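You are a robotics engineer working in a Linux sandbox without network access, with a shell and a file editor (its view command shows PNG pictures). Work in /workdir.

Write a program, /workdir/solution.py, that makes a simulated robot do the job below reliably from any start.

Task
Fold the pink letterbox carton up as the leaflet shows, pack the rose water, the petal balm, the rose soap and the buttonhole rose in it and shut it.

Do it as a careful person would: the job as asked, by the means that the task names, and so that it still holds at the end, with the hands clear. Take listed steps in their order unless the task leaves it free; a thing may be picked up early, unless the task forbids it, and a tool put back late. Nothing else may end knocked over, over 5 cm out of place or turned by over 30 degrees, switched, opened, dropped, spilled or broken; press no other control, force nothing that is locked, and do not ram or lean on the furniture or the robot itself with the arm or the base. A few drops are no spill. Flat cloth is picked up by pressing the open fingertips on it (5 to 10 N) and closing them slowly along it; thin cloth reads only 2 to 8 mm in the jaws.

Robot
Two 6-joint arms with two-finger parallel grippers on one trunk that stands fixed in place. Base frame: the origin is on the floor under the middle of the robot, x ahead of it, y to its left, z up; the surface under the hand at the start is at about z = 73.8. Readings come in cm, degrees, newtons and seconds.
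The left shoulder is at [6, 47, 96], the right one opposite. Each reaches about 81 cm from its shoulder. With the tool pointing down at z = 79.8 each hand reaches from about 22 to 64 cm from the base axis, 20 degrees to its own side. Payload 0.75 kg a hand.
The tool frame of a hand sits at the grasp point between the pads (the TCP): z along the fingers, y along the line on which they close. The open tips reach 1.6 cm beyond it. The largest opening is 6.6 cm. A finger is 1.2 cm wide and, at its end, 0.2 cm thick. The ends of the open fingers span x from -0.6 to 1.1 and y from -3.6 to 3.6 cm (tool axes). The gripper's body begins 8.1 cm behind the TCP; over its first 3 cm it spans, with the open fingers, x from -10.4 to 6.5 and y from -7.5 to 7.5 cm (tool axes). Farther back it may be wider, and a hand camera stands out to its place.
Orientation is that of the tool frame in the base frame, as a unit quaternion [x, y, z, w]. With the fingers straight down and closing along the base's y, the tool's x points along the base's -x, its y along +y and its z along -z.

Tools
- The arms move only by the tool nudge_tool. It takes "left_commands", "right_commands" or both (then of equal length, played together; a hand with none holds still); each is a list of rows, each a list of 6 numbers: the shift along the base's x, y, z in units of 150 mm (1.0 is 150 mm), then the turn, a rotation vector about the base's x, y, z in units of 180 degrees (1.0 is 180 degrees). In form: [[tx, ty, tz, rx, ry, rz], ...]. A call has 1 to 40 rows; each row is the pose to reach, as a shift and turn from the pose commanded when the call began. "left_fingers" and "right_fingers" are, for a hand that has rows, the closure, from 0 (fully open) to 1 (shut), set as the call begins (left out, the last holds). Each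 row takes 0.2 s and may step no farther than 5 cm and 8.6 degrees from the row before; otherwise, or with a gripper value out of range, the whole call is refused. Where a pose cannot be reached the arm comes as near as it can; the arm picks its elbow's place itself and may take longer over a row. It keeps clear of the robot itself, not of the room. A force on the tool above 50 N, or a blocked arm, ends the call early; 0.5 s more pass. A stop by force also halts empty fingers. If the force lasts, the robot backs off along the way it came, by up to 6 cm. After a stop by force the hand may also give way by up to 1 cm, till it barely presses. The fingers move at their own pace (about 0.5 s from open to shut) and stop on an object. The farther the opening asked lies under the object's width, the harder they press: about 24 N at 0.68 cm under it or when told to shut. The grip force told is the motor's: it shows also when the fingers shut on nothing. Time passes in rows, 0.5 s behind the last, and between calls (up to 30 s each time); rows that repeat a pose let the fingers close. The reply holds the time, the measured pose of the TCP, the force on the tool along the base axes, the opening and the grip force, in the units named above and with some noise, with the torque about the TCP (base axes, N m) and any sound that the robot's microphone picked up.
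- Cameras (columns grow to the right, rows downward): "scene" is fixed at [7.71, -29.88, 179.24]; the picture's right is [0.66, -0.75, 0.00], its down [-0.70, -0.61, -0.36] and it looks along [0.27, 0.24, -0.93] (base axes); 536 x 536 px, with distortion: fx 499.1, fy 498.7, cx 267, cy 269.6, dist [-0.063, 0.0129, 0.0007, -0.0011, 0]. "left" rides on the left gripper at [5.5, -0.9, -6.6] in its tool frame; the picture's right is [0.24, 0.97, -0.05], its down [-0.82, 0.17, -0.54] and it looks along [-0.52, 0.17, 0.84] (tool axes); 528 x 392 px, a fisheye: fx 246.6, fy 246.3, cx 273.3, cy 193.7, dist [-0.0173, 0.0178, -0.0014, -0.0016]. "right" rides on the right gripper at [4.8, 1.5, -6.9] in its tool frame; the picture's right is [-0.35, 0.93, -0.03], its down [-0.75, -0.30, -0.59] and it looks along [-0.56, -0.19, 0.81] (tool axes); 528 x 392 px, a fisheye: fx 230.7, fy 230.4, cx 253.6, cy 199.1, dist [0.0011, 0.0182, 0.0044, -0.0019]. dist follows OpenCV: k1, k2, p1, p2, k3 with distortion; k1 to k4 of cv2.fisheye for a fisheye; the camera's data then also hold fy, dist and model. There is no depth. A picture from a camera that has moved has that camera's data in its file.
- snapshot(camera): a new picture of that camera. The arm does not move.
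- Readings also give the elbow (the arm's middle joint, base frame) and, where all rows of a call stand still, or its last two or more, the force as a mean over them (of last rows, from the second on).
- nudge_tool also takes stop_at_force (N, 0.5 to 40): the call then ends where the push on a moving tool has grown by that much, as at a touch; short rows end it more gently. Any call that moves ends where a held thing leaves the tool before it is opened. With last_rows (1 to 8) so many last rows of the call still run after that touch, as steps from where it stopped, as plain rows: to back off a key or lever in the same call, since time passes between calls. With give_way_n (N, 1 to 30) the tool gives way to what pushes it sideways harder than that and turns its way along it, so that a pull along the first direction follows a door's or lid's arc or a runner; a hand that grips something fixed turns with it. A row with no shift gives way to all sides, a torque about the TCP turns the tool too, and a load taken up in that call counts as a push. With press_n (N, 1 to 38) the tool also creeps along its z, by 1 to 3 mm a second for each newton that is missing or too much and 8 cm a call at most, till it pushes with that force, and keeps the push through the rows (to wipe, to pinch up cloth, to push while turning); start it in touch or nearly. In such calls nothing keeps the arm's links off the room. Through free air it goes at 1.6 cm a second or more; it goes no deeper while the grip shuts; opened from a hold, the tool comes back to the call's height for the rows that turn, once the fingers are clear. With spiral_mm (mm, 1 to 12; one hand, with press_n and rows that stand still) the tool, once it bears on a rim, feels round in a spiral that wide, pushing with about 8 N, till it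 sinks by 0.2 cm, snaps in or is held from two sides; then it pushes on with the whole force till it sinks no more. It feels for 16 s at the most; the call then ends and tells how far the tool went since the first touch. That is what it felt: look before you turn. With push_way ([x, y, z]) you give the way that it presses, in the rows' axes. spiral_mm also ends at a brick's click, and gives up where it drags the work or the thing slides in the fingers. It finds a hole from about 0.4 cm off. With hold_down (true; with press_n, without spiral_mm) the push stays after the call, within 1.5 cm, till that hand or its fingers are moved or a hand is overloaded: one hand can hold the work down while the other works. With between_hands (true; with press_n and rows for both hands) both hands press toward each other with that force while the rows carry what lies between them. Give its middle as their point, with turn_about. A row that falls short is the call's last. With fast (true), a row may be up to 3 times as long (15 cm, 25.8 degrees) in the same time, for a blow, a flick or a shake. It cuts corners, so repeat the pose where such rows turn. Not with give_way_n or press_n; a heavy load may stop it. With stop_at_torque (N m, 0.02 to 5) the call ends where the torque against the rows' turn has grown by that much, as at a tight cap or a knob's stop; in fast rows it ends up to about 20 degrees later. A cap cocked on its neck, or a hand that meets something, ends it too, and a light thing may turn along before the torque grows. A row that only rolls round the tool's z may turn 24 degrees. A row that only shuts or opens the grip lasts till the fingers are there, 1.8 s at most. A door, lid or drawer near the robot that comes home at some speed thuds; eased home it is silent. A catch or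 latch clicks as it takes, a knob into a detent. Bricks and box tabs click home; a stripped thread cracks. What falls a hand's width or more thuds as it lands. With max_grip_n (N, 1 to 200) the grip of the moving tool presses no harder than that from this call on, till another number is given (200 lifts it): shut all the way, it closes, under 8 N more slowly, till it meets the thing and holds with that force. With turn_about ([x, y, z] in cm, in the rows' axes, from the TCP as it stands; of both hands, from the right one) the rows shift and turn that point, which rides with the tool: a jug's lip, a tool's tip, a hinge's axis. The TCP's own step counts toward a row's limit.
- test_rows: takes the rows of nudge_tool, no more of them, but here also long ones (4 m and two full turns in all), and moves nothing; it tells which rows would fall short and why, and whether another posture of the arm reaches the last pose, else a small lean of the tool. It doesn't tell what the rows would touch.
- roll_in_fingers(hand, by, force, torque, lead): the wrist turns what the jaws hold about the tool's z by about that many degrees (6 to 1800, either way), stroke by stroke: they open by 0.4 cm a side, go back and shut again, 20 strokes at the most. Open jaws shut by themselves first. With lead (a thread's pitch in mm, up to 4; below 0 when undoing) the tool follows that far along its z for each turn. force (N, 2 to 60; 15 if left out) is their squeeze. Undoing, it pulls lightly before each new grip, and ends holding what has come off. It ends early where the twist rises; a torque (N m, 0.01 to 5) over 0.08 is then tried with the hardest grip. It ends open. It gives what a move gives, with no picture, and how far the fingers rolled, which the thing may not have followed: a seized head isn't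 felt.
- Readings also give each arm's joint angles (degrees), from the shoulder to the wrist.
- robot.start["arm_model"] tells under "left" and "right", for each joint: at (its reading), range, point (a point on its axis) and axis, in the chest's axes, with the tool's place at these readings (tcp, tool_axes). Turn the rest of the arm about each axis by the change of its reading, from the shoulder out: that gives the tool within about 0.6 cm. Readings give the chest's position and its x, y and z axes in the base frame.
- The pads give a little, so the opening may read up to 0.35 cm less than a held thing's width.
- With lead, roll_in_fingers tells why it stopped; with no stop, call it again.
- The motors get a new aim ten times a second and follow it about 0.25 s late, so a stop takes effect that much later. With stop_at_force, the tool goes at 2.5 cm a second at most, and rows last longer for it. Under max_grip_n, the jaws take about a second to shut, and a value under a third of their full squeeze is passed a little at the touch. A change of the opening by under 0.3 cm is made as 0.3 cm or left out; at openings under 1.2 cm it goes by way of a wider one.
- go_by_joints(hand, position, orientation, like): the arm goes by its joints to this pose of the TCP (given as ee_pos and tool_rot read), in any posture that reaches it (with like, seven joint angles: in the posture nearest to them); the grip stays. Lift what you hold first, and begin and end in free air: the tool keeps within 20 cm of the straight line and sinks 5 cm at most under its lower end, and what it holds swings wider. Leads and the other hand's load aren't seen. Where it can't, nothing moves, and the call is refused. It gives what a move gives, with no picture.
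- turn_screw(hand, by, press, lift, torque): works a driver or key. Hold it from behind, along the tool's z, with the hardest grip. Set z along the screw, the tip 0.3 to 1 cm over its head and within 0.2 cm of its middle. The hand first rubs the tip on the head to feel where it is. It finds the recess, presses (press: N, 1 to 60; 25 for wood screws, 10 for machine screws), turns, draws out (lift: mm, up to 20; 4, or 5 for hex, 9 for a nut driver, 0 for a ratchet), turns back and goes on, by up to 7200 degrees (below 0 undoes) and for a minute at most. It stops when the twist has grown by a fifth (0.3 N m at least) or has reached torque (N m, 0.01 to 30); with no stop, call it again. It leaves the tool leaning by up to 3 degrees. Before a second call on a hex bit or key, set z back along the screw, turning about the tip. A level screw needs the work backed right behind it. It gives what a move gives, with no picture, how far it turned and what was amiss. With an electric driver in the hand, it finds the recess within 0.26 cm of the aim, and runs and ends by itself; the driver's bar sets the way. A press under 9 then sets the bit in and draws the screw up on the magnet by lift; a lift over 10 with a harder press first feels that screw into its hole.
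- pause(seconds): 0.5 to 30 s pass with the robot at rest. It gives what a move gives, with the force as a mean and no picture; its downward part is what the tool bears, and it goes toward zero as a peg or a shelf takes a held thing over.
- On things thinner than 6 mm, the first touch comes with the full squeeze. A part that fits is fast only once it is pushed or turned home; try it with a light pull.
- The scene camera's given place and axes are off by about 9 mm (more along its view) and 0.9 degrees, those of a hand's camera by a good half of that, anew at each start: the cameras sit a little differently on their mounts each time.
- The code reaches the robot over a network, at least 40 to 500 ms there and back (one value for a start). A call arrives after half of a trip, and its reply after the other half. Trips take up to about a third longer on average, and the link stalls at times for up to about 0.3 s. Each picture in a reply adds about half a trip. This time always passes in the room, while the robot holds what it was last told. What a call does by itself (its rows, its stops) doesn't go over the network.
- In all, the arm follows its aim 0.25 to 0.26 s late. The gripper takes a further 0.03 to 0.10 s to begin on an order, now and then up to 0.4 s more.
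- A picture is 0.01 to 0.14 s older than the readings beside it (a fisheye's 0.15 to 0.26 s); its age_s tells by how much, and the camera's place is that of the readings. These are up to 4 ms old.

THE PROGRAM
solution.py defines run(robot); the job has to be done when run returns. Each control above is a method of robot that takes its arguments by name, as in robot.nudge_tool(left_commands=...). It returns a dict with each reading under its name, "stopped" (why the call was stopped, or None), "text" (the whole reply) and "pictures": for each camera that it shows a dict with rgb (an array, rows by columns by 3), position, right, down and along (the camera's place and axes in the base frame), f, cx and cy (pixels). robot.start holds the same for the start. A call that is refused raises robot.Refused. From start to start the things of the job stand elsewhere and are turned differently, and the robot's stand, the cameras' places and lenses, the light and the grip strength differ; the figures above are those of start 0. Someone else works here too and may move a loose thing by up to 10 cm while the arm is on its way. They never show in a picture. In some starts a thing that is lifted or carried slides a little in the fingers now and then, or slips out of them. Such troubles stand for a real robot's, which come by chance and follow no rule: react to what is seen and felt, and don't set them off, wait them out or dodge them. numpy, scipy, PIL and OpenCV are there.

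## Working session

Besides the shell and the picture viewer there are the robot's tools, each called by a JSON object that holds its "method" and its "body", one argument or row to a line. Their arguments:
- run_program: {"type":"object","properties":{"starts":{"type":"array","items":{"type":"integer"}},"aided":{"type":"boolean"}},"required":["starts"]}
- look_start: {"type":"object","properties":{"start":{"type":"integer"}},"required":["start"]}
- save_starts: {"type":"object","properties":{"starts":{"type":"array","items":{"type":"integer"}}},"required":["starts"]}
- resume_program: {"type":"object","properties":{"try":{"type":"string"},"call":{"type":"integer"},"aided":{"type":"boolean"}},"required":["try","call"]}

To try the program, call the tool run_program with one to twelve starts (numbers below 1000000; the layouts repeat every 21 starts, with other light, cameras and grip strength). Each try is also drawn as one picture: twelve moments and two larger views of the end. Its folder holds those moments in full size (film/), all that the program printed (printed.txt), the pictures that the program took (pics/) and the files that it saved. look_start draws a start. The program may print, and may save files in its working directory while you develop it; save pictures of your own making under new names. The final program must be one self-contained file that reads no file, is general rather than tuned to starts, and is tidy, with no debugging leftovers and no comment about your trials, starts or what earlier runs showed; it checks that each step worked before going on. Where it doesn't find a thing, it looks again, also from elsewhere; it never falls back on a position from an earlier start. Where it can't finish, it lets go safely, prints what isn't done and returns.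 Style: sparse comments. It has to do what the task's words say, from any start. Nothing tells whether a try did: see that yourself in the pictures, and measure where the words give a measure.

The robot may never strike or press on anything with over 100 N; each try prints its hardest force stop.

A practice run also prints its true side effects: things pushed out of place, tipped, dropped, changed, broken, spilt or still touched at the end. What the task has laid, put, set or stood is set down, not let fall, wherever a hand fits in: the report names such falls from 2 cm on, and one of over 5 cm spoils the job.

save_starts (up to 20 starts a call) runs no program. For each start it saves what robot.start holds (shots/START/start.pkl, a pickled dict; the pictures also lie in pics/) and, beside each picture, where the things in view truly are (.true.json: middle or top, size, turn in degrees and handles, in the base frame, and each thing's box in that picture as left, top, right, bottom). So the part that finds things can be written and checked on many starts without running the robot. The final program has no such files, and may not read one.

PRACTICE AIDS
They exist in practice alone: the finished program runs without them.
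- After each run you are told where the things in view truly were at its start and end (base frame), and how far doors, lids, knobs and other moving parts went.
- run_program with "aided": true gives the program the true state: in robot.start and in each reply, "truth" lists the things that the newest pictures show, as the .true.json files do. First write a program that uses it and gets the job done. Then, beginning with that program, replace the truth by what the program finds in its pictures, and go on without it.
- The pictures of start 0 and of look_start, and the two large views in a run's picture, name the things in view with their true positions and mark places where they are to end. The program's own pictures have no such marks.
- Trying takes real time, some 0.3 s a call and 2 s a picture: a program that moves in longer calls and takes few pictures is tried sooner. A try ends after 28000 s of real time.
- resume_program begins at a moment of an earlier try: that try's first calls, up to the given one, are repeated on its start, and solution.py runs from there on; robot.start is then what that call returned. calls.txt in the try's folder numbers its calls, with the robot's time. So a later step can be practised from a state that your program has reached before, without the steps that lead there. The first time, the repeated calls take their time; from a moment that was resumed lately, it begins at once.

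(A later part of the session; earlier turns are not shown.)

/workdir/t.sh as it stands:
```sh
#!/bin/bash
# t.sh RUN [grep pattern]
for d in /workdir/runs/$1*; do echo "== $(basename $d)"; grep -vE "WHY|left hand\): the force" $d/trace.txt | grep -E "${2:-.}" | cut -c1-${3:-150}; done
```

{"method": "run_program", "body": {
  "starts": [0,1,6,13,11,4],
  "aided": true
}}

```text
start 0: the program ran to its end; ended at 889 s after 415 calls; force stops 0; side effects: none; picture: runs/077_start0/film.png
truly, at the start (base frame, cm): pink letterbox carton middle [32.7, -0.8, 73.9], turned 143.0 degrees; rose water middle [26.4, -57.4, 75.0], turned -42.0 degrees; pink letterbox carton inside top [32.6, -0.9, 74.1], turned 143.0 degrees; petal balm middle [57.7, 19.9, 75.0], turned 92.0 degrees; rose soap middle [45.4, 25.6, 74.9], turned -136.0 degrees; buttonhole rose middle [46.5, -42.0, 76.5], turned -131.0 degrees; pink letterbox carton left back ear middle [36.5, -17.1, 73.9], turned to 0.0 degrees (shut 90.0, open 0.0); pink letterbox carton left lid wing middle [29.3, -25.0, 73.9], turned to 0.0 degrees (shut 90.0, open 0.0); pink letterbox carton left side middle [43.0, -8.5, 73.9], turned to 0.0 degrees (shut 90.0, open 0.0); pink letterbox carton back wall middle [26.2, -9.5, 73.9], turned to -0.0 degrees (shut 90.0, open 0.0); pink letterbox carton right side middle [22.4, 6.9, 73.9], turned to 0.0 degrees (shut 90.0, open 0.0); pink letterbox carton right front ear middle [28.9, 15.5, 73.9], turned to -0.0 degrees (shut 90.0, open 0.0); pink letterbox carton lid middle [20.0, -17.7, 73.9], turned to -0.0 degrees (shut 90.0, open 0.0); pink letterbox carton front wall middle [39.2, 7.9, 73.9], turned to -0.0 degrees (shut 90.0, open 0.0);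 pink letterbox carton wall top middle [41.0, 10.3, 73.9], turned to -0.0 degrees (shut 90.0, open 0.0); pink letterbox carton inner wall middle [42.7, 12.6, 73.9], turned to -0.0 degrees (shut 90.0, open 0.0)
truly, at the end (base frame, cm): pink letterbox carton wall top middle [42.5, 7.7, 79.3], turned to 84.2 degrees (shut 90.0, open 0.0); pink letterbox carton front wall middle [42.5, 8.0, 76.6], turned to 89.5 degrees (shut 90.0, open 0.0); pink letterbox carton lid flap middle [42.4, 6.9, 77.0], turned to 87.2 degrees (shut 90.0, open 0.0); pink letterbox carton inner wall middle [42.5, 7.3, 76.7], turned to 95.0 degrees (shut 90.0, open 0.0); pink letterbox carton lid middle [41.5, -0.8, 79.2], turned to 92.5 degrees (shut 90.0, open 0.0); pink letterbox carton back wall middle [40.6, -8.3, 76.6], turned to 87.6 degrees (shut 90.0, open 0.0); pink letterbox carton right lid wing middle [31.9, 0.6, 77.2], turned to 90.1 degrees (shut 90.0, open 0.0); pink letterbox carton left side middle [51.7, -1.3, 76.6], turned to 89.8 degrees (shut 90.0, open 0.0); pink letterbox carton right side middle [31.5, 1.1, 76.6], turned to 89.4 degrees (shut 90.0, open 0.0); leaflet middle [72.0, -22.0, 87.1], turned -100.0 degrees
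truly, parts that move: pink letterbox carton left back ear turns from 90 (shut) to 0 (open) degrees: 0 at the start, -70.6 to 162.2 on the way, 92.8 at the end; pink letterbox carton left lid wing turns from 90 (shut) to 0 (open) degrees: 0 at the start, 0 to 156.3 on the way, 89.7 at the end; pink letterbox carton left side turns from 90 (shut) to 0 (open) degrees: 0 at the start, 0 to 158.5 on the way, 89.8 at the end; pink letterbox carton back wall turns from 90 (shut) to 0 (open) degrees: -0 at the start, -0 to 89.7 on the way, 87.6 at the end; pink letterbox carton right side turns from 90 (shut) to 0 (open) degrees: 0 at the start, 0 to 159.3 on the way, 89.4 at the end; pink letterbox carton right front ear turns from 90 (shut) to 0 (open) degrees: -0 at the start, -65.9 to 150.5 on the way, 89.6 at the end; pink letterbox carton lid turns from 90 (shut) to 0 (open) degrees: -0 at the start, -0.1 to 92.5 on the way, 92.5 at the end; pink letterbox carton front wall turns from 90 (shut) to 0 (open) degrees: -0 at the start, -0 to 90 on the way, 89.5 at the end
The carton is folded, packed and shut.

start 1: the program ran to its end; ended at 469 s after 240 calls; force stops 1, the hardest at 50 N; side effects: none; picture: runs/077_start1/film.png
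truly, at the start (base frame, cm): pink letterbox carton middle [42.7, 27.4, 74.7], turned 154.0 degrees; rose water middle [31.5, 52.7, 75.8], turned 176.0 degrees; pink letterbox carton inside top [42.6, 27.3, 74.9], turned 154.0 degrees; petal balm middle [36.4, -21.4, 75.9], turned 84.0 degrees; rose soap middle [39.7, 62.1, 75.7], turned -145.0 degrees; buttonhole rose middle [59.8, -15.8, 76.8], turned -38.0 degrees; pink letterbox carton lid flap middle [29.0, -0.4, 74.7], turned to 0.0 degrees (shut 90.0, open 0.0); pink letterbox carton lid middle [33.4, 8.5, 74.7], turned to 0.0 degrees (shut 90.0, open 0.0); pink letterbox carton right lid wing middle [22.7, 13.3, 74.7], turned to 0.0 degrees (shut 90.0, open 0.0); pink letterbox carton left lid wing middle [43.8, 3.0, 74.7], turned to 0.0 degrees (shut 90.0, open 0.0); pink letterbox carton back wall middle [37.9, 17.7, 74.7], turned to -0.0 degrees (shut 90.0, open 0.0); pink letterbox carton right front ear middle [35.9, 42.7, 74.7], turned to -0.0 degrees (shut 90.0, open 0.0); pink letterbox carton right back ear middle [26.4, 23.4, 74.7], turned to 0.0 degrees (shut 90.0, open 0.0); pink letterbox carton right side middle [31.1, 33.1, 74.7], turned to 0.0 degrees (shut 90.0, open 0.0); pink letterbox carton front wall middle [47.4, 37.2, 74.7], turned to -0.0 degrees (shut 90.0, open 0.0); pink letterbox carton wall top middle [48.7, 39.8, 74.7], turned to -0.0 degrees (shut 90.0, open 0.0)
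truly, at the end (base frame, cm): pink letterbox carton middle [44.0, 5.9, 74.7], turned -178.0 degrees; rose water middle [31.5, 52.7, 75.8], turned 176.0 degrees; pink letterbox carton inside top [44.0, 5.7, 74.9], turned -178.0 degrees; rose soap middle [39.7, 62.1, 75.7], turned -145.0 degrees; buttonhole rose middle [39.9, -34.6, 76.5], turned 76.0 degrees; pink letterbox carton inner wall middle [43.7, 15.0, 80.8], turned to 54.2 degrees (shut 90.0, open 0.0); pink letterbox carton wall top middle [43.6, 17.3, 79.3], turned to 45.0 degrees (shut 90.0, open 0.0); pink letterbox carton front wall middle [43.7, 15.7, 76.8], turned to 51.7 degrees (shut 90.0, open 0.0); pink letterbox carton right front ear middle [36.5, 13.6, 77.4], turned to 87.2 degrees (shut 90.0, open 0.0); pink letterbox carton left front ear middle [51.0, 14.1, 77.4], turned to 87.1 degrees (shut 90.0, open 0.0); pink letterbox carton back wall middle [44.4, -4.9, 74.7], turned to -0.1 degrees (shut 90.0, open 0.0); pink letterbox carton left back ear middle [56.2, -3.9, 77.4], turned to -34.4 degrees (shut 90.0, open 0.0); pink letterbox carton right back ear middle [32.3, -4.6, 77.4], turned to -40.0 degrees (shut 90.0, open 0.0); pink letterbox carton right side middle [33.9, 5.5, 77.4], turned to 89.9 degrees (shut 90.0, open 0.0); pink letterbox carton left side middle [54.2, 6.2, 77.4], turned to 89.6 degrees (shut 90.0, open 0.0); pink letterbox carton lid middle [44.7, -15.2, 74.7], turned to 0.1 degrees (shut 90.0, open 0.0)
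truly, parts that move: pink letterbox carton lid flap turns from 90 (shut) to 0 (open) degrees: 0 at the start, 0 to 0 on the way, 0 at the end; pink letterbox carton lid turns from 90 (shut) to 0 (open) degrees: 0 at the start, -0.1 to 0.1 on the way, 0.1 at the end; pink letterbox carton right lid wing turns from 90 (shut) to 0 (open) degrees: 0 at the start, 0 to 0 on the way, 0 at the end; pink letterbox carton left lid wing turns from 90 (shut) to 0 (open) degrees: 0 at the start, 0 to 0 on the way, 0 at the end; pink letterbox carton back wall turns from 90 (shut) to 0 (open) degrees: -0 at the start, -0.1 to 1.7 on the way, -0.1 at the end; pink letterbox carton right front ear turns from 90 (shut) to 0 (open) degrees: -0 at the start, -68.2 to 148.1 on the way, 87.2 at the end; pink letterbox carton right back ear turns from 90 (shut) to 0 (open) degrees: 0 at the start, -72.8 to 1.4 on the way, -40 at the end; pink letterbox carton right side turns from 90 (shut) to 0 (open) degrees: 0 at the start, 0 to 159.2 on the way, 89.9 at the end
Not done: folding the carton, packing the gifts, shutting the lid (could not lock the front wall).

start 6: the program ran to its end; ended at 207 s after 102 calls; force stops 0; side effects: none; picture: runs/077_start6/film.png
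truly, at the start (base frame, cm): pink letterbox carton middle [43.1, -16.2, 75.0], turned -5.0 degrees; rose water middle [67.7, 18.5, 76.1], turned 51.0 degrees; pink letterbox carton inside top [43.1, -16.0, 75.1], turned -5.0 degrees; petal balm middle [27.4, -35.7, 76.1], turned -78.0 degrees; rose soap middle [33.7, 18.3, 75.9], turned -154.0 degrees; buttonhole rose middle [40.9, -50.9, 77.4], turned -90.0 degrees; pink letterbox carton left lid wing middle [33.4, 6.3, 75.0], turned to 0.0 degrees (shut 90.0, open 0.0); pink letterbox carton left back ear middle [31.3, -4.3, 75.0], turned to 0.0 degrees (shut 90.0, open 0.0); pink letterbox carton lid middle [45.1, 4.8, 75.0], turned to 0.0 degrees (shut 90.0, open 0.0); pink letterbox carton back wall middle [44.1, -5.4, 75.0], turned to -0.0 degrees (shut 90.0, open 0.0); pink letterbox carton inner wall middle [41.5, -32.9, 75.0], turned to -0.0 degrees (shut 90.0, open 0.0); pink letterbox carton wall top middle [41.7, -30.0, 75.0], turned to -0.0 degrees (shut 90.0, open 0.0); pink letterbox carton lid flap middle [46.0, 14.6, 75.0], turned to 0.0 degrees (shut 90.0, open 0.0); pink letterbox carton front wall middle [42.0, -27.0, 75.0], turned to -0.0 degrees (shut 90.0, open 0.0); pink letterbox carton left front ear middle [29.3, -25.7, 75.0], turned to -0.0 degrees (shut 90.0, open 0.0); pink letterbox carton left side middle [30.3, -15.0, 75.0], turned to 0.0 degrees (shut 90.0, open 0.0)
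truly, at the end (base frame, cm): pink letterbox carton middle [43.3, -8.4, 75.0], turned -2.0 degrees; rose water middle [67.7, 18.5, 76.1], turned 51.0 degrees; pink letterbox carton inside top [43.3, -8.2, 75.1], turned -2.0 degrees; petal balm middle [27.4, -35.7, 76.1], turned -78.0 degrees; rose soap middle [54.2, 31.6, 75.9], turned 161.0 degrees; buttonhole rose middle [40.9, -50.9, 77.4], turned -90.0 degrees; pink letterbox carton lid flap middle [44.2, 22.6, 75.0], turned to -0.0 degrees (shut 90.0, open 0.0); pink letterbox carton inner wall middle [42.8, -25.1, 75.0], turned to 0.0 degrees (shut 90.0, open 0.0); pink letterbox carton wall top middle [42.9, -22.2, 75.0], turned to 0.0 degrees (shut 90.0, open 0.0); pink letterbox carton front wall middle [43.0, -19.2, 75.0], turned to 0.0 degrees (shut 90.0, open 0.0); pink letterbox carton lid middle [43.9, 12.8, 75.0], turned to 0.0 degrees (shut 90.0, open 0.0); pink letterbox carton right lid wing middle [55.6, 12.7, 75.0], turned to 0.0 degrees (shut 90.0, open 0.0); pink letterbox carton right front ear middle [55.7, -19.5, 75.0], turned to 0.0 degrees (shut 90.0, open 0.0); pink letterbox carton left front ear middle [30.2, -18.7, 75.0], turned to 0.0 degrees (shut 90.0, open 0.0); pink letterbox carton left lid wing middle [32.1, 13.4, 75.0], turned to 0.0 degrees (shut 90.0, open 0.0); leaflet middle [70.6, -25.3, 88.1], turned -102.0 degrees
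truly, parts that move: pink letterbox carton left lid wing turns from 90 (shut) to 0 (open) degrees: 0 at the start, 0 to 0 on the way, 0 at the end; pink letterbox carton left back ear turns from 90 (shut) to 0 (open) degrees: 0 at the start, 0 to 0 on the way, 0 at the end; pink letterbox carton lid turns from 90 (shut) to 0 (open) degrees: 0 at the start, 0 to 0 on the way, 0 at the end; pink letterbox carton back wall turns from 90 (shut) to 0 (open) degrees: -0 at the start, -0 to -0 on the way, 0 at the end; pink letterbox carton inner wall turns from 90 (shut) to 0 (open) degrees: -0 at the start, -0 to -0 on the way, 0 at the end; pink letterbox carton wall top turns from 90 (shut) to 0 (open) degrees: -0 at the start, -0 to -0 on the way, 0 at the end; pink letterbox carton lid flap turns from 90 (shut) to 0 (open) degrees: 0 at the start, 0 to 0 on the way, -0 at the end; pink letterbox carton front wall turns from 90 (shut) to 0 (open) degrees: -0 at the start, -0 to -0 on the way, 0 at the end
Not done: folding the carton, packing the gifts, shutting the lid (could not slide the carton into reach).

start 13: the program ran to its end; ended at 464 s after 232 calls; force stops 2, the hardest at 50 N; side effects: none; picture: runs/077_start13/film.png
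truly, at the start (base frame, cm): pink letterbox carton middle [41.9, 3.8, 74.9], turned -169.0 degrees; rose water middle [43.1, -36.2, 76.2], turned -99.0 degrees; pink letterbox carton inside top [41.9, 3.6, 75.1], turned -169.0 degrees; petal balm middle [59.1, 27.6, 76.1], turned 41.0 degrees; rose soap middle [26.5, 28.4, 75.8], turned -141.0 degrees; buttonhole rose middle [57.6, -31.2, 77.6], turned -117.0 degrees; pink letterbox carton right back ear middle [31.3, -9.2, 74.9], turned to 0.0 degrees (shut 90.0, open 0.0); pink letterbox carton right lid wing middle [34.4, -19.5, 74.9], turned to 0.0 degrees (shut 90.0, open 0.0); pink letterbox carton back wall middle [43.9, -6.8, 74.9], turned to -0.0 degrees (shut 90.0, open 0.0); pink letterbox carton right front ear middle [27.3, 11.9, 74.9], turned to -0.0 degrees (shut 90.0, open 0.0); pink letterbox carton lid middle [45.9, -16.9, 74.9], turned to -0.0 degrees (shut 90.0, open 0.0); pink letterbox carton right side middle [29.3, 1.4, 74.9], turned to 0.0 degrees (shut 90.0, open 0.0); pink letterbox carton front wall middle [39.8, 14.4, 74.9], turned to -0.0 degrees (shut 90.0, open 0.0); pink letterbox carton wall top middle [39.3, 17.4, 74.9], turned to -0.0 degrees (shut 90.0, open 0.0); pink letterbox carton inner wall middle [38.7, 20.3, 74.9], turned to -0.0 degrees (shut 90.0, open 0.0); pink letterbox carton lid flap middle [47.7, -26.6, 74.9], turned to -0.0 degrees (shut 90.0, open 0.0)
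truly, at the end (base frame, cm): pink letterbox carton middle [45.2, 8.3, 74.9], turned 174.0 degrees; pink letterbox carton inside top [45.2, 8.1, 75.1], turned 174.0 degrees; petal balm middle [54.0, 30.7, 76.1], turned 100.0 degrees; rose soap middle [26.5, 28.4, 75.8], turned -141.0 degrees; buttonhole rose middle [54.2, -37.6, 77.6], turned 152.0 degrees; pink letterbox carton inner wall middle [46.1, 17.5, 81.5], turned to 31.3 degrees (shut 90.0, open 0.0); pink letterbox carton back wall middle [44.1, -2.5, 75.3], turned to 8.3 degrees (shut 90.0, open 0.0); pink letterbox carton right back ear middle [32.2, -0.5, 77.7], turned to -42.5 degrees (shut 90.0, open 0.0); pink letterbox carton left back ear middle [56.2, -2.9, 77.6], turned to -39.6 degrees (shut 90.0, open 0.0); pink letterbox carton lid middle [43.1, -12.6, 76.7], turned to -1.1 degrees (shut 90.0, open 0.0); pink letterbox carton wall top middle [46.3, 19.6, 79.4], turned to 56.3 degrees (shut 90.0, open 0.0); pink letterbox carton right side middle [35.2, 9.3, 77.6], turned to 91.5 degrees (shut 90.0, open 0.0); pink letterbox carton left side middle [55.3, 7.3, 77.6], turned to 89.1 degrees (shut 90.0, open 0.0); pink letterbox carton front wall middle [46.2, 18.1, 77.0], turned to 51.3 degrees (shut 90.0, open 0.0); pink letterbox carton left front ear middle [53.2, 15.5, 77.6], turned to 86.6 degrees (shut 90.0, open 0.0); pink letterbox carton right lid wing middle [31.4, -11.8, 76.7], turned to 0.2 degrees (shut 90.0, open 0.0)
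truly, parts that move: pink letterbox carton right back ear turns from 90 (shut) to 0 (open) degrees: 0 at the start, -76.3 to 0.1 on the way, -42.5 at the end; pink letterbox carton right lid wing turns from 90 (shut) to 0 (open) degrees: 0 at the start, 0 to 0.2 on the way, 0.2 at the end; pink letterbox carton back wall turns from 90 (shut) to 0 (open) degrees: -0 at the start, -0 to 30.5 on the way, 8.3 at the end; pink letterbox carton right front ear turns from 90 (shut) to 0 (open) degrees: -0 at the start, -67.8 to 149.5 on the way, 88.4 at the end; pink letterbox carton lid turns from 90 (shut) to 0 (open) degrees: -0 at the start, -1.6 to 12.1 on the way, -1.1 at the end; pink letterbox carton right side turns from 90 (shut) to 0 (open) degrees: 0 at the start, 0 to 159.7 on the way, 91.5 at the end; pink letterbox carton front wall turns from 90 (shut) to 0 (open) degrees: -0 at the start, -0 to 90.5 on the way, 51.3 at the end; pink letterbox carton wall top turns from 90 (shut) to 0 (open) degrees: -0 at the start, -0 to 98.9 on the way, 56.3 at the end
Not done: folding the carton, packing the gifts, shutting the lid (could not lock the front wall).

start 11: the program ran to its end; ended at 819 s after 385 calls; force stops 0; side effects: none; picture: runs/077_start11/film.png
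truly, at the start (base frame, cm): pink letterbox carton middle [48.3, 3.3, 73.9], turned 172.0 degrees; rose water middle [35.0, -34.6, 75.2], turned -162.0 degrees; pink letterbox carton inside top [48.3, 3.2, 74.1], turned 172.0 degrees; petal balm middle [73.7, 35.0, 75.1], turned -141.0 degrees; rose soap middle [44.8, 36.8, 75.0], turned 4.0 degrees; buttonhole rose middle [56.3, -36.1, 75.4], turned 105.0 degrees; pink letterbox carton right lid wing middle [33.8, -16.3, 73.9], turned to 0.0 degrees (shut 90.0, open 0.0); pink letterbox carton lid middle [45.4, -17.6, 73.9], turned to 0.0 degrees (shut 90.0, open 0.0); pink letterbox carton lid flap middle [44.1, -27.4, 73.9], turned to 0.0 degrees (shut 90.0, open 0.0); pink letterbox carton right back ear middle [34.2, -5.6, 73.9], turned to 0.0 degrees (shut 90.0, open 0.0); pink letterbox carton back wall middle [46.8, -7.4, 73.9], turned to -0.0 degrees (shut 90.0, open 0.0); pink letterbox carton left lid wing middle [57.0, -19.5, 73.9], turned to 0.0 degrees (shut 90.0, open 0.0); pink letterbox carton right front ear middle [37.1, 15.7, 73.9], turned to -0.0 degrees (shut 90.0, open 0.0); pink letterbox carton right side middle [35.6, 5.1, 73.9], turned to 0.0 degrees (shut 90.0, open 0.0); pink letterbox carton left back ear middle [59.5, -9.1, 73.9], turned to 0.0 degrees (shut 90.0, open 0.0); pink letterbox carton front wall middle [49.8, 14.1, 73.9], turned to -0.0 degrees (shut 90.0, open 0.0)
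truly, at the end (base frame, cm): pink letterbox carton wall top middle [44.6, 8.6, 79.3], turned to 80.9 degrees (shut 90.0, open 0.0); pink letterbox carton lid flap middle [44.4, 7.8, 77.3], turned to 88.3 degrees (shut 90.0, open 0.0); pink letterbox carton front wall middle [44.6, 8.9, 76.6], turned to 89.5 degrees (shut 90.0, open 0.0); pink letterbox carton inner wall middle [44.5, 8.2, 76.8], turned to 98.2 degrees (shut 90.0, open 0.0); pink letterbox carton back wall middle [42.2, -7.3, 76.6], turned to 87.6 degrees (shut 90.0, open 0.0); pink letterbox carton lid middle [43.3, 0.1, 79.4], turned to 91.3 degrees (shut 90.0, open 0.0); pink letterbox carton right lid wing middle [34.0, 1.9, 77.4], turned to 94.9 degrees (shut 90.0, open 0.0); pink letterbox carton left side middle [53.5, -0.6, 76.6], turned to 89.3 degrees (shut 90.0, open 0.0); pink letterbox carton right side middle [33.4, 2.3, 76.6], turned to 89.3 degrees (shut 90.0, open 0.0); leaflet middle [76.2, 5.5, 87.1], turned -94.0 degrees
truly, parts that move: pink letterbox carton right lid wing turns from 90 (shut) to 0 (open) degrees: 0 at the start, 0 to 165.2 on the way, 94.9 at the end; pink letterbox carton lid turns from 90 (shut) to 0 (open) degrees: 0 at the start, -0.2 to 91.3 on the way, 91.3 at the end; pink letterbox carton lid flap turns from 90 (shut) to 0 (open) degrees: 0 at the start, -15.7 to 122 on the way, 88.3 at the end; pink letterbox carton right back ear turns from 90 (shut) to 0 (open) degrees: 0 at the start, -73.1 to 156.5 on the way, 89.4 at the end; pink letterbox carton back wall turns from 90 (shut) to 0 (open) degrees: -0 at the start, -0.1 to 90.5 on the way, 87.6 at the end; pink letterbox carton left lid wing turns from 90 (shut) to 0 (open) degrees: 0 at the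 start, 0 to 168.8 on the way, 97.1 at the end; pink letterbox carton right front ear turns from 90 (shut) to 0 (open) degrees: -0 at the start, -67.1 to 146.6 on the way, 89.6 at the end; pink letterbox carton right side turns from 90 (shut) to 0 (open) degrees: 0 at the start, 0 to 159.3 on the way, 89.3 at the end
The carton is folded, packed and shut.

start 4: the program ran to its end; ended at 523 s after 251 calls; force stops 2, the hardest at 53 N; side effects: none; picture: runs/077_start4/film.png
truly, at the start (base frame, cm): pink letterbox carton middle [46.2, 5.0, 75.1], turned 179.0 degrees; rose water middle [35.2, 42.7, 76.1], turned -135.0 degrees; pink letterbox carton inside top [46.2, 4.9, 75.2], turned 179.0 degrees; petal balm middle [41.8, 27.6, 76.1], turned -15.0 degrees; rose soap middle [38.8, -44.6, 76.0], turned -132.0 degrees; buttonhole rose middle [50.9, -31.4, 77.5], turned -83.0 degrees; pink letterbox carton inner wall middle [46.6, 21.8, 75.1], turned to -0.0 degrees (shut 90.0, open 0.0); pink letterbox carton wall top middle [46.5, 18.8, 75.1], turned to -0.0 degrees (shut 90.0, open 0.0); pink letterbox carton front wall middle [46.4, 15.8, 75.1], turned to -0.0 degrees (shut 90.0, open 0.0); pink letterbox carton right front ear middle [33.6, 16.1, 75.1], turned to -0.0 degrees (shut 90.0, open 0.0); pink letterbox carton left front ear middle [59.2, 15.5, 75.1], turned to -0.0 degrees (shut 90.0, open 0.0); pink letterbox carton right side middle [33.4, 5.3, 75.1], turned to 0.0 degrees (shut 90.0, open 0.0); pink letterbox carton right back ear middle [33.2, -5.4, 75.1], turned to 0.0 degrees (shut 90.0, open 0.0); pink letterbox carton right lid wing middle [34.0, -16.2, 75.1], turned to 0.0 degrees (shut 90.0, open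 0.0); pink letterbox carton left side middle [59.0, 4.7, 75.1], turned to 0.0 degrees (shut 90.0, open 0.0); pink letterbox carton back wall middle [46.0, -5.8, 75.1], turned to -0.0 degrees (shut 90.0, open 0.0)
truly, at the end (base frame, cm): pink letterbox carton middle [44.9, 6.6, 75.1], turned 179.0 degrees; rose water middle [35.2, 42.7, 76.1], turned -135.0 degrees; pink letterbox carton inside top [44.9, 6.4, 75.2], turned 179.0 degrees; petal balm middle [34.3, 31.8, 76.1], turned 3.0 degrees; rose soap middle [38.8, -44.6, 76.0], turned -132.0 degrees; buttonhole rose middle [50.4, -38.1, 77.5], turned -40.0 degrees; pink letterbox carton inner wall middle [45.1, 15.8, 81.5], turned to 38.0 degrees (shut 90.0, open 0.0); pink letterbox carton back wall middle [44.7, -4.3, 75.1], turned to 0.0 degrees (shut 90.0, open 0.0); pink letterbox carton right back ear middle [32.8, -3.3, 77.8], turned to -40.0 degrees (shut 90.0, open 0.0); pink letterbox carton left back ear middle [56.6, -3.8, 77.7], turned to -35.7 degrees (shut 90.0, open 0.0); pink letterbox carton right side middle [34.8, 6.8, 77.7], turned to 91.3 degrees (shut 90.0, open 0.0); pink letterbox carton wall top middle [45.1, 17.9, 79.6], turned to 50.8 degrees (shut 90.0, open 0.0); pink letterbox carton left side middle [55.0, 6.4, 77.7], turned to 90.8 degrees (shut 90.0, open 0.0); pink letterbox carton lid middle [44.5, -14.6, 75.1], turned to -0.0 degrees (shut 90.0, open 0.0); pink letterbox carton front wall middle [45.1, 16.4, 77.2], turned to 51.7 degrees (shut 90.0, open 0.0); pink letterbox carton right front ear middle [37.9, 14.6, 77.6], turned to 88.3 degrees (shut 90.0, open 0.0)
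truly, parts that move: pink letterbox carton inner wall turns from 90 (shut) to 0 (open) degrees: -0 at the start, -0 to 76.7 on the way, 38 at the end; pink letterbox carton wall top turns from 90 (shut) to 0 (open) degrees: -0 at the start, -0 to 96.5 on the way, 50.8 at the end; pink letterbox carton front wall turns from 90 (shut) to 0 (open) degrees: -0 at the start, -0 to 90.7 on the way, 51.7 at the end; pink letterbox carton right front ear turns from 90 (shut) to 0 (open) degrees: -0 at the start, -66.3 to 149.6 on the way, 88.3 at the end; pink letterbox carton left front ear turns from 90 (shut) to 0 (open) degrees: -0 at the start, -61.4 to 148.9 on the way, 88 at the end; pink letterbox carton right side turns from 90 (shut) to 0 (open) degrees: 0 at the start, 0 to 159.3 on the way, 91.3 at the end; pink letterbox carton right back ear turns from 90 (shut) to 0 (open) degrees: 0 at the start, -73.1 to 1.4 on the way, -40 at the end; pink letterbox carton right lid wing turns from 90 (shut) to 0 (open) degrees: 0 at the start, 0 to 0 on the way, 0 at the end
Not done: folding the carton, packing the gifts, shutting the lid (could not lock the front wall).
```

```bash
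cd /workdir && ./t.sh 077 . 170
```

```text
== 077_start0
cal 20 [3.3 3.9 4.8] (array([ 0.06,  0.01, 73.77]), np.float64(0.5361860471738567))
82s make room [48] c32.7,-0.8 y143  
  [50]  soap at [45.5 25.6] -136 
  !! 53 {'stopped in row 5 (left hand)': 'the held thing left the tool; the commanded pose is now the measured one'}
make room: stopped in row 5 (left hand): the held thing left the tool; the commanded pose is now the measured one
109s make room [66] c32.7,-0.8 y143  
  [70]  soap at [36.6 27.6] -91 
  [73]  soap at [36.6 27.6] -91 
  [81]  balm at [57.8 19.9] 92 
156s make room [92] c32.7,-0.8 y143  
174s slide the cart [99] c42.3,5.3 y173  
187s slide the cart [106] c41.8,4.5 y180  
225s lift a side [121] c41.6,4.6 y-179 fe-=40 side-=28 
  side -0.09 -0.1 21.4 [128] c41.5,4.7 y-179 be-=-71 fe-=-63 side-=158
255s stand a side u [133] c41.5,4.7 y-179 be-=-39 fe-=-31 side-=92 
286s lift a side [145] c41.6,4.7 y-179 fe+=42 side+=27 
  side -0.12 -0.14 21.1 [152] c41.6,4.6 y-179 be+=-73 fe+=-66 side+=159
316s stand a side u [157] c41.6,4.6 y-179 be+=-40 fe+=-31 side+=93 
333s fold a front e [165] c41.6,4.6 y-179 fe+=86 side+=87 
351s fold a front e [173] c41.6,4.7 y-179 fe-=85 side-=87 
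382s lift the front [185] c41.8,4.7 y-179 front=38 inner=3 top=26 
  !! 191 {'heard': 'click, click'}
  slid [ 0.38 -7.93  0.42] 0.86 [191] c41.8,4.7 y-179 front=90 inner=100 fe-=90 side-=90 fe+=90 side+=90 top=81
400s lock the front [196] c41.7,4.7 y-179 front=90 inner=98 fe-=90 side-=90 fe+=90 side+=90 top=81 
  press [ 0.1  -7.68  5.58] 17.3 [198] c41.7,4.7 y-179 inner=94 top=85
408s lock the front [202] c41.7,4.7 y-179 front=90 inner=94 fe-=90 side-=90 fe+=90 side+=90 top=85 
421s make room [209] c41.7,4.7 y-179  
  [211]  rose at [ 46.6 -42. ] -41 
442s make room [221] c41.7,4.7 y-179  
459s slide the cart [228] c41.5,-0.6 y173  
485s fold a back ea [240] c41.3,-0.6 y171 be+=91 
505s fold a back ea [249] c41.6,-0.6 y174 be-=93 
raise the back wall: the jaws shut to 0.0 cm
552s raise the back [271] c41.8,-0.6 y174 back=-0 lid=0 flap=1 
602s raise the back [287] c41.7,-0.8 y173 back=37 lid=24 flap=-0 
621s bend a wing in [296] c41.8,-0.7 y173 back=38 lid=24 flap=-2 wing+=75 
643s bend a wing in [305] c41.7,-0.8 y173 back=38 wing-=68 lid=25 
666s bend the flap  [314] c41.8,-0.7 y173 back=1 lid=8 flap=68 wing+=67 
683s crease a wing [320] c41.8,-0.7 y173 wing-=90 lid=6 
698s crease a wing [326] c41.9,-0.6 y174 lid=5 wing+=90 
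710s  [333] c41.7,-0.3 y174  
710s pack [336] c41.7,-0.3 y174  
  [339] water at [ 26.5 -57.4] -42 
  [350]  soap at [52.  29.4] -91 
  [358]  balm at [32.2 29.9] 35 
  [368]  rose at [ 44.1 -44.1] 4 
808s pack [378] c41.7,-0.3 y174  
835s lift the lid [390] c41.7,-0.3 y174 back=3 inner=96 lid=18 flap=65 
854s push the back  [397] c41.8,-0.3 y174 back=36 lid=31 
870s  [406] c41.8,-0.3 y174 back=87 lid=68 flap=66 
889s  [415] c41.6,-0.1 y173 back=88 lid=92 flap=87 
The carton is folded, packed and shut.
== 077_start1
cal 20 [ 4.8  6.6 18.7] (array([ 0.06, -0.41, 74.76]), np.float64(-0.3238689120026095))
88s make room [48] c42.7,27.4 y154  
  [50]  balm at [ 36.5 -21.8] 84 
  [58]  rose at [ 59.9 -16.2] 52 
128s make room [70] c42.7,27.4 y154  
148s slide the cart [77] c42.5,5.5 y177  
159s slide the cart [84] c42.6,6.1 y-179  
198s lift a side [99] c42.4,6.4 y-178 fe-=41 side-=20 
  side 0.04 -0.32 16.5 [106] c41.9,6.5 y-175 be-=-65 fe-=-61 side-=157
229s stand a side u [111] c41.9,6.5 y-175 be-=-34 fe-=-27 side-=91 
260s lift a side [123] c42.3,6.3 y-175 fe+=41 side+=20 
  side 0.01 0.0 19.4 [130] c42.7,6.2 y-176 be+=-73 fe+=-68 side+=159
291s stand a side u [135] c42.7,6.2 y-176 be+=-40 fe+=-35 side+=93 
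309s fold a front e [143] c42.6,6.2 y-176 fe+=85 side+=88 
328s fold a front e [151] c42.6,6.2 y-176 fe-=86 side-=84 
359s lift the front [163] c42.5,6.3 y-176 front=36 inner=5 top=24 
  slid [-0.01 -7.59  1.63] 1.61 [169] c42.4,6.4 y-176 front=89 inner=94 fe-=90 side-=90 fe+=90 side+=90 top=76
378s lock the front [174] c42.3,6.4 y-176 front=51 inner=53 fe-=87 side-=90 fe+=87 side+=90 top=51 
378s lock the front [177] c42.3,6.4 y-176 front=51 inner=53 fe-=87 side-=90 fe+=87 side+=90 top=51 
  !! 183 {'stopped in row 7 (left hand)': 'the held thing left the tool; the commanded pose is now the measured one'}
lock the front wall: stopped in row 7 (left hand): the held thing left the tool; the commanded pose is now the measured one
403s lock the front [194] c42.7,6.2 y-176 front=51 inner=53 fe-=87 side-=90 fe+=87 side+=90 top=45 
  !! 201 {'stopped in row 2 (left hand)': 'the force on the tool passed its limit at 50 N (the readings are from after the stop); the commanded pose is now the
428s lock the front [212] c43.6,6.0 y-177 front=52 inner=53 fe-=87 side-=89 fe+=87 side+=90 top=51 
  !! 221 {'stopped in row 7 (left hand)': 'the held thing left the tool; the commanded pose is now the measured one'}
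lock the front wall: stopped in row 7 (left hand): the held thing left the tool; the commanded pose is now the measured one
458s lock the front [232] c44.0,5.9 y-178 front=52 inner=54 fe-=87 side-=90 fe+=87 side+=90 top=45 
Not done: folding the carton, packing the gifts, shutting the lid (could not lock the front wall).
== 077_start11
cal 18 [2.9 2.9 6.2] (array([-0.27,  0.11, 73.95]), np.float64(-0.07168642828585803))
85s make room [48] c48.3,3.3 y172  
100s slide the cart [55] c44.3,6.7 y-180  
138s lift a side [70] c44.2,6.9 y-179 fe-=41 side-=26 
  side 0.26 -0.22 20.1 [77] c44.1,6.9 y-179 be-=-68 fe-=-61 side-=158
168s stand a side u [82] c44.1,6.9 y-179 be-=-37 fe-=-28 side-=92 
lift a side: the jaws shut to 0.0 cm
201s lift a side [99] c44.2,6.9 y-179 fe+=4 side+=0 
235s lift a side [114] c44.2,7.1 y-179 fe+=41 side+=27 
  side -0.19 -0.22 18.9 [121] c44.3,7.1 y-179 be+=-73 fe+=-67 side+=159
265s stand a side u [126] c44.3,7.1 y-179 be+=-40 fe+=-32 side+=93 
282s fold a front e [134] c44.3,7.1 y-179 fe+=84 side+=85 
300s fold a front e [142] c44.3,7.1 y-179 fe-=85 side-=84 
lift the front wall: the jaws shut to 0.0 cm
332s lift the front [159] c44.4,7.2 y-180 front=1 inner=5 top=21 
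356s lift the front [171] c44.5,7.3 y180 front=39 inner=6 top=22 
  !! 177 {'heard': 'click, click'}
  slid [ 0.34 -7.83  0.25] 0.93 [177] c44.4,7.4 y-180 front=90 inner=99 fe-=90 side-=90 fe+=90 side+=90 top=82
374s lock the front [182] c44.4,7.4 y-180 front=90 inner=98 fe-=90 side-=90 fe+=90 side+=90 top=82 
  press [ 0.11 -7.78  5.48] 18.4 [184] c44.4,7.4 y-180 
383s lock the front [188] c44.4,7.4 y-180 front=90 inner=98 fe-=90 side-=90 fe+=90 side+=90 top=82 
396s make room [195] c44.4,7.4 y-180  
  [198] water at [ 34.7 -34.5] -162 
418s make room [210] c44.4,7.4 y-180  
436s slide the cart [217] c43.3,-0.1 y171  
462s fold a back ea [229] c43.0,0.1 y170 be+=90 
481s fold a back ea [238] c43.4,0.1 y172 be-=91 
534s raise the back [256] c43.5,0.2 y172 back=37 lid=26 flap=-1 
552s bend a wing in [265] c43.5,0.2 y172 back=37 lid=27 wing+=68 
573s bend a wing in [274] c43.5,0.1 y171 back=37 wing-=68 lid=27 
594s bend the flap  [283] c43.5,0.1 y171 back=1 lid=8 flap=69 
611s crease a wing [289] c43.5,0.1 y171 wing-=97 lid=6 
626s crease a wing [295] c43.5,0.1 y171 back=4 lid=0 wing+=95 
639s  [302] c43.4,0.3 y172 back=1 lid=6 
639s pack [305] c43.4,0.3 y172  
  [307] water at [ 29.9 -36.1] 152 
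  [318]  soap at [44.5 36.9] 4 
  [328]  balm at [73.4 35.1] -141 
  [338]  rose at [ 56. -36.] 15 
738s pack [348] c43.3,0.5 y172  
764s lift the lid [360] c43.4,0.6 y172 back=2 lid=19 flap=65 
783s push the back  [367] c43.4,0.6 y172 back=40 lid=32 
799s  [376] c43.4,0.8 y172 back=88 lid=68 flap=66 
818s  [385] c43.4,0.9 y172 back=88 lid=91 flap=88 
The carton is folded, packed and shut.
== 077_start13
cal 20 [1.8 2.4 2.6] (array([-0.06, -0.43, 75.01]), np.float64(-0.061307132701813316))
88s make room [48] c41.9,3.8 y-169  
  [50]  balm at [59.  27.2] 41 
  [59]  rose at [ 57.5 -31.6] -27 
136s make room [69] c41.9,3.8 y-169  
152s slide the cart [76] c42.7,5.0 y179  
193s lift a side [91] c43.7,4.9 y175 fe-=41 side-=25 
  LIMIT 95 left reach 60.3 lo [ -36.   53.   21.  -16.   63. -107.] hi [-33.  70.  57.  -0.  89. -45.]
  LIMIT 96 left reach 60.3 lo [-35.  58.  23. -12.  77. -87.] hi [-33.  69.  42.  -2.  89. -51.]
  side 0.31 -0.18 10.4 [98] c43.1,5.3 y177 be-=-66 fe-=-64 side-=157
224s stand a side u [103] c43.0,5.3 y177 be-=-34 fe-=-28 side-=90 
256s lift a side [115] c43.0,5.3 y177 fe+=42 side+=28 
  side -0.03 -0.04 20.7 [122] c43.0,5.3 y177 be+=-74 fe+=-68 side+=160
287s stand a side u [127] c43.0,5.3 y177 be+=-41 fe+=-33 side+=93 
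304s fold a front e [135] c43.0,5.3 y177 fe+=86 side+=86 
323s fold a front e [143] c42.9,5.3 y177 fe-=86 side-=82 
355s lift the front [155] c43.0,5.3 y177 front=38 inner=8 top=18 
  !! 159 {'stopped in row 2 (left hand)': 'the held thing left the tool; the commanded pose is now the measured one'}
lock the front wall: stopped in row 2 (left hand): the held thing left the tool; the commanded pose is now the measured one
377s lock the front [170] c42.8,7.6 y177 tilt25 back=13 front=69 inner=56 be-=-39 fe-=89 side-=92 lid=12 fe+=89 side+=92 top=62 
  !! 177 {'stopped in row 2 (left hand)': 'the force on the tool passed its limit at 50 N (the readings are from after the stop); the commanded pose is now the
401s lock the front [188] c44.0,8.0 y176 back=7 front=38 inner=31 fe-=86 side-=90 lid=-2 be+=-42 fe+=88 side+=92 top=56 
  !! 195 {'stopped in row 2 (left hand)': 'the held thing left the tool; the commanded pose is now the measured one'}
lock the front wall: stopped in row 2 (left hand): the held thing left the tool; the commanded pose is now the measured one
426s lock the front [206] c44.3,8.4 y176 front=50 inner=31 fe-=88 side-=90 fe+=88 side+=92 top=56 
  !! 213 {'stopped in row 2 (left hand)': 'the force on the tool passed its limit at 50 N (the readings are from after the stop); the commanded pose is now the
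452s lock the front [224] c45.2,8.3 y174 front=51 inner=31 fe-=87 side-=89 fe+=88 side+=92 top=56 
Not done: folding the carton, packing the gifts, shutting the lid (could not lock the front wall).
== 077_start4
cal 20 [2.  2.1 3. ] (array([-0.23, -0.03, 74.88]), np.float64(-0.12592221140923243))
94s make room [48] c46.2,5.0 y179  
  [51]  balm at [41.6 27.6] -15 
  [61]  rose at [ 50.7 -31.4] 7 
139s make room [70] c46.2,5.0 y179  
156s slide the cart [77] c44.5,5.7 y178  
197s lift a side [92] c44.4,6.1 y179 fe-=41 side-=29 
  side 0.5 -0.16 16.7 [99] c44.4,6.1 y180 be-=-67 fe-=-61 side-=157
229s stand a side u [104] c44.4,6.1 y180 be-=-36 fe-=-28 side-=91 
lift a side: the jaws shut to 0.0 cm
267s lift a side [121] c44.4,6.2 y180 fe+=3 side+=0 
304s lift a side [136] c44.5,6.3 y180 fe+=41 side+=28 
  side 0.45 -0.15 25.2 [143] c44.5,6.3 y179 be+=-73 fe+=-66 side+=159
336s stand a side u [148] c44.5,6.3 y179 be+=-40 fe+=-31 side+=93 
355s fold a front e [156] c44.5,6.3 y179 fe+=86 side+=85 
375s fold a front e [164] c44.5,6.3 y179 fe-=86 side-=82 
408s lift the front [176] c44.6,6.3 y179 front=38 inner=5 top=24 
  slid [ 0.17 -7.34  1.37] 2.1 [182] c44.6,6.4 y179 front=89 inner=77 fe-=90 side-=90 fe+=90 side+=90 top=87
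428s lock the front [187] c44.6,6.4 y179 front=51 inner=43 fe-=87 side-=90 fe+=87 side+=90 top=51 
428s lock the front [190] c44.6,6.4 y179 front=51 inner=43 fe-=87 side-=90 fe+=87 side+=90 top=51 
  !! 196 {'stopped in row 8 (left hand)': 'the held thing left the tool; the commanded pose is now the measured one'}
lock the front wall: stopped in row 8 (left hand): the held thing left the tool; the commanded pose is now the measured one
456s lock the front [207] c44.6,6.4 y179 front=51 inner=41 fe-=87 side-=90 fe+=87 side+=90 top=43 
  !! 214 {'stopped in row 2 (left hand)': 'the force on the tool passed its limit at 50 N (the readings are from after the stop); the commanded pose is now the
483s lock the front [225] c44.7,6.5 y179 front=51 inner=32 fe-=88 side-=91 fe+=88 side+=91 top=51 
  !! 232 {'stopped in row 2 (left hand)': 'the force on the tool passed its limit at 53 N (the readings are from after the stop); the commanded pose is now the
510s lock the front [243] c44.9,6.6 y179 front=52 inner=38 fe-=88 side-=91 fe+=88 side+=91 top=51 
Not done: folding the carton, packing the gifts, shutting the lid (could not lock the front wall).
== 077_start6
cal 20 [2.  2.1 2.9] (array([-0.01,  0.37, 74.82]), np.float64(0.13509624549010368))
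97s make room [48] c43.1,-16.2 y-5  
  [50]  soap at [33.7 18.7] -154 
120s make room [59] c43.1,-16.2 y-5  
138s slide the cart [66] c43.2,-13.7 y-5  
153s slide the cart [73] c43.2,-11.9 y-4  
167s slide the cart [80] c43.2,-10.8 y-3  
180s slide the cart [87] c43.3,-9.3 y-2  
193s slide the cart [94] c43.3,-8.4 y-2  
Not done: folding the carton, packing the gifts, shutting the lid (could not slide the carton into reach).
```

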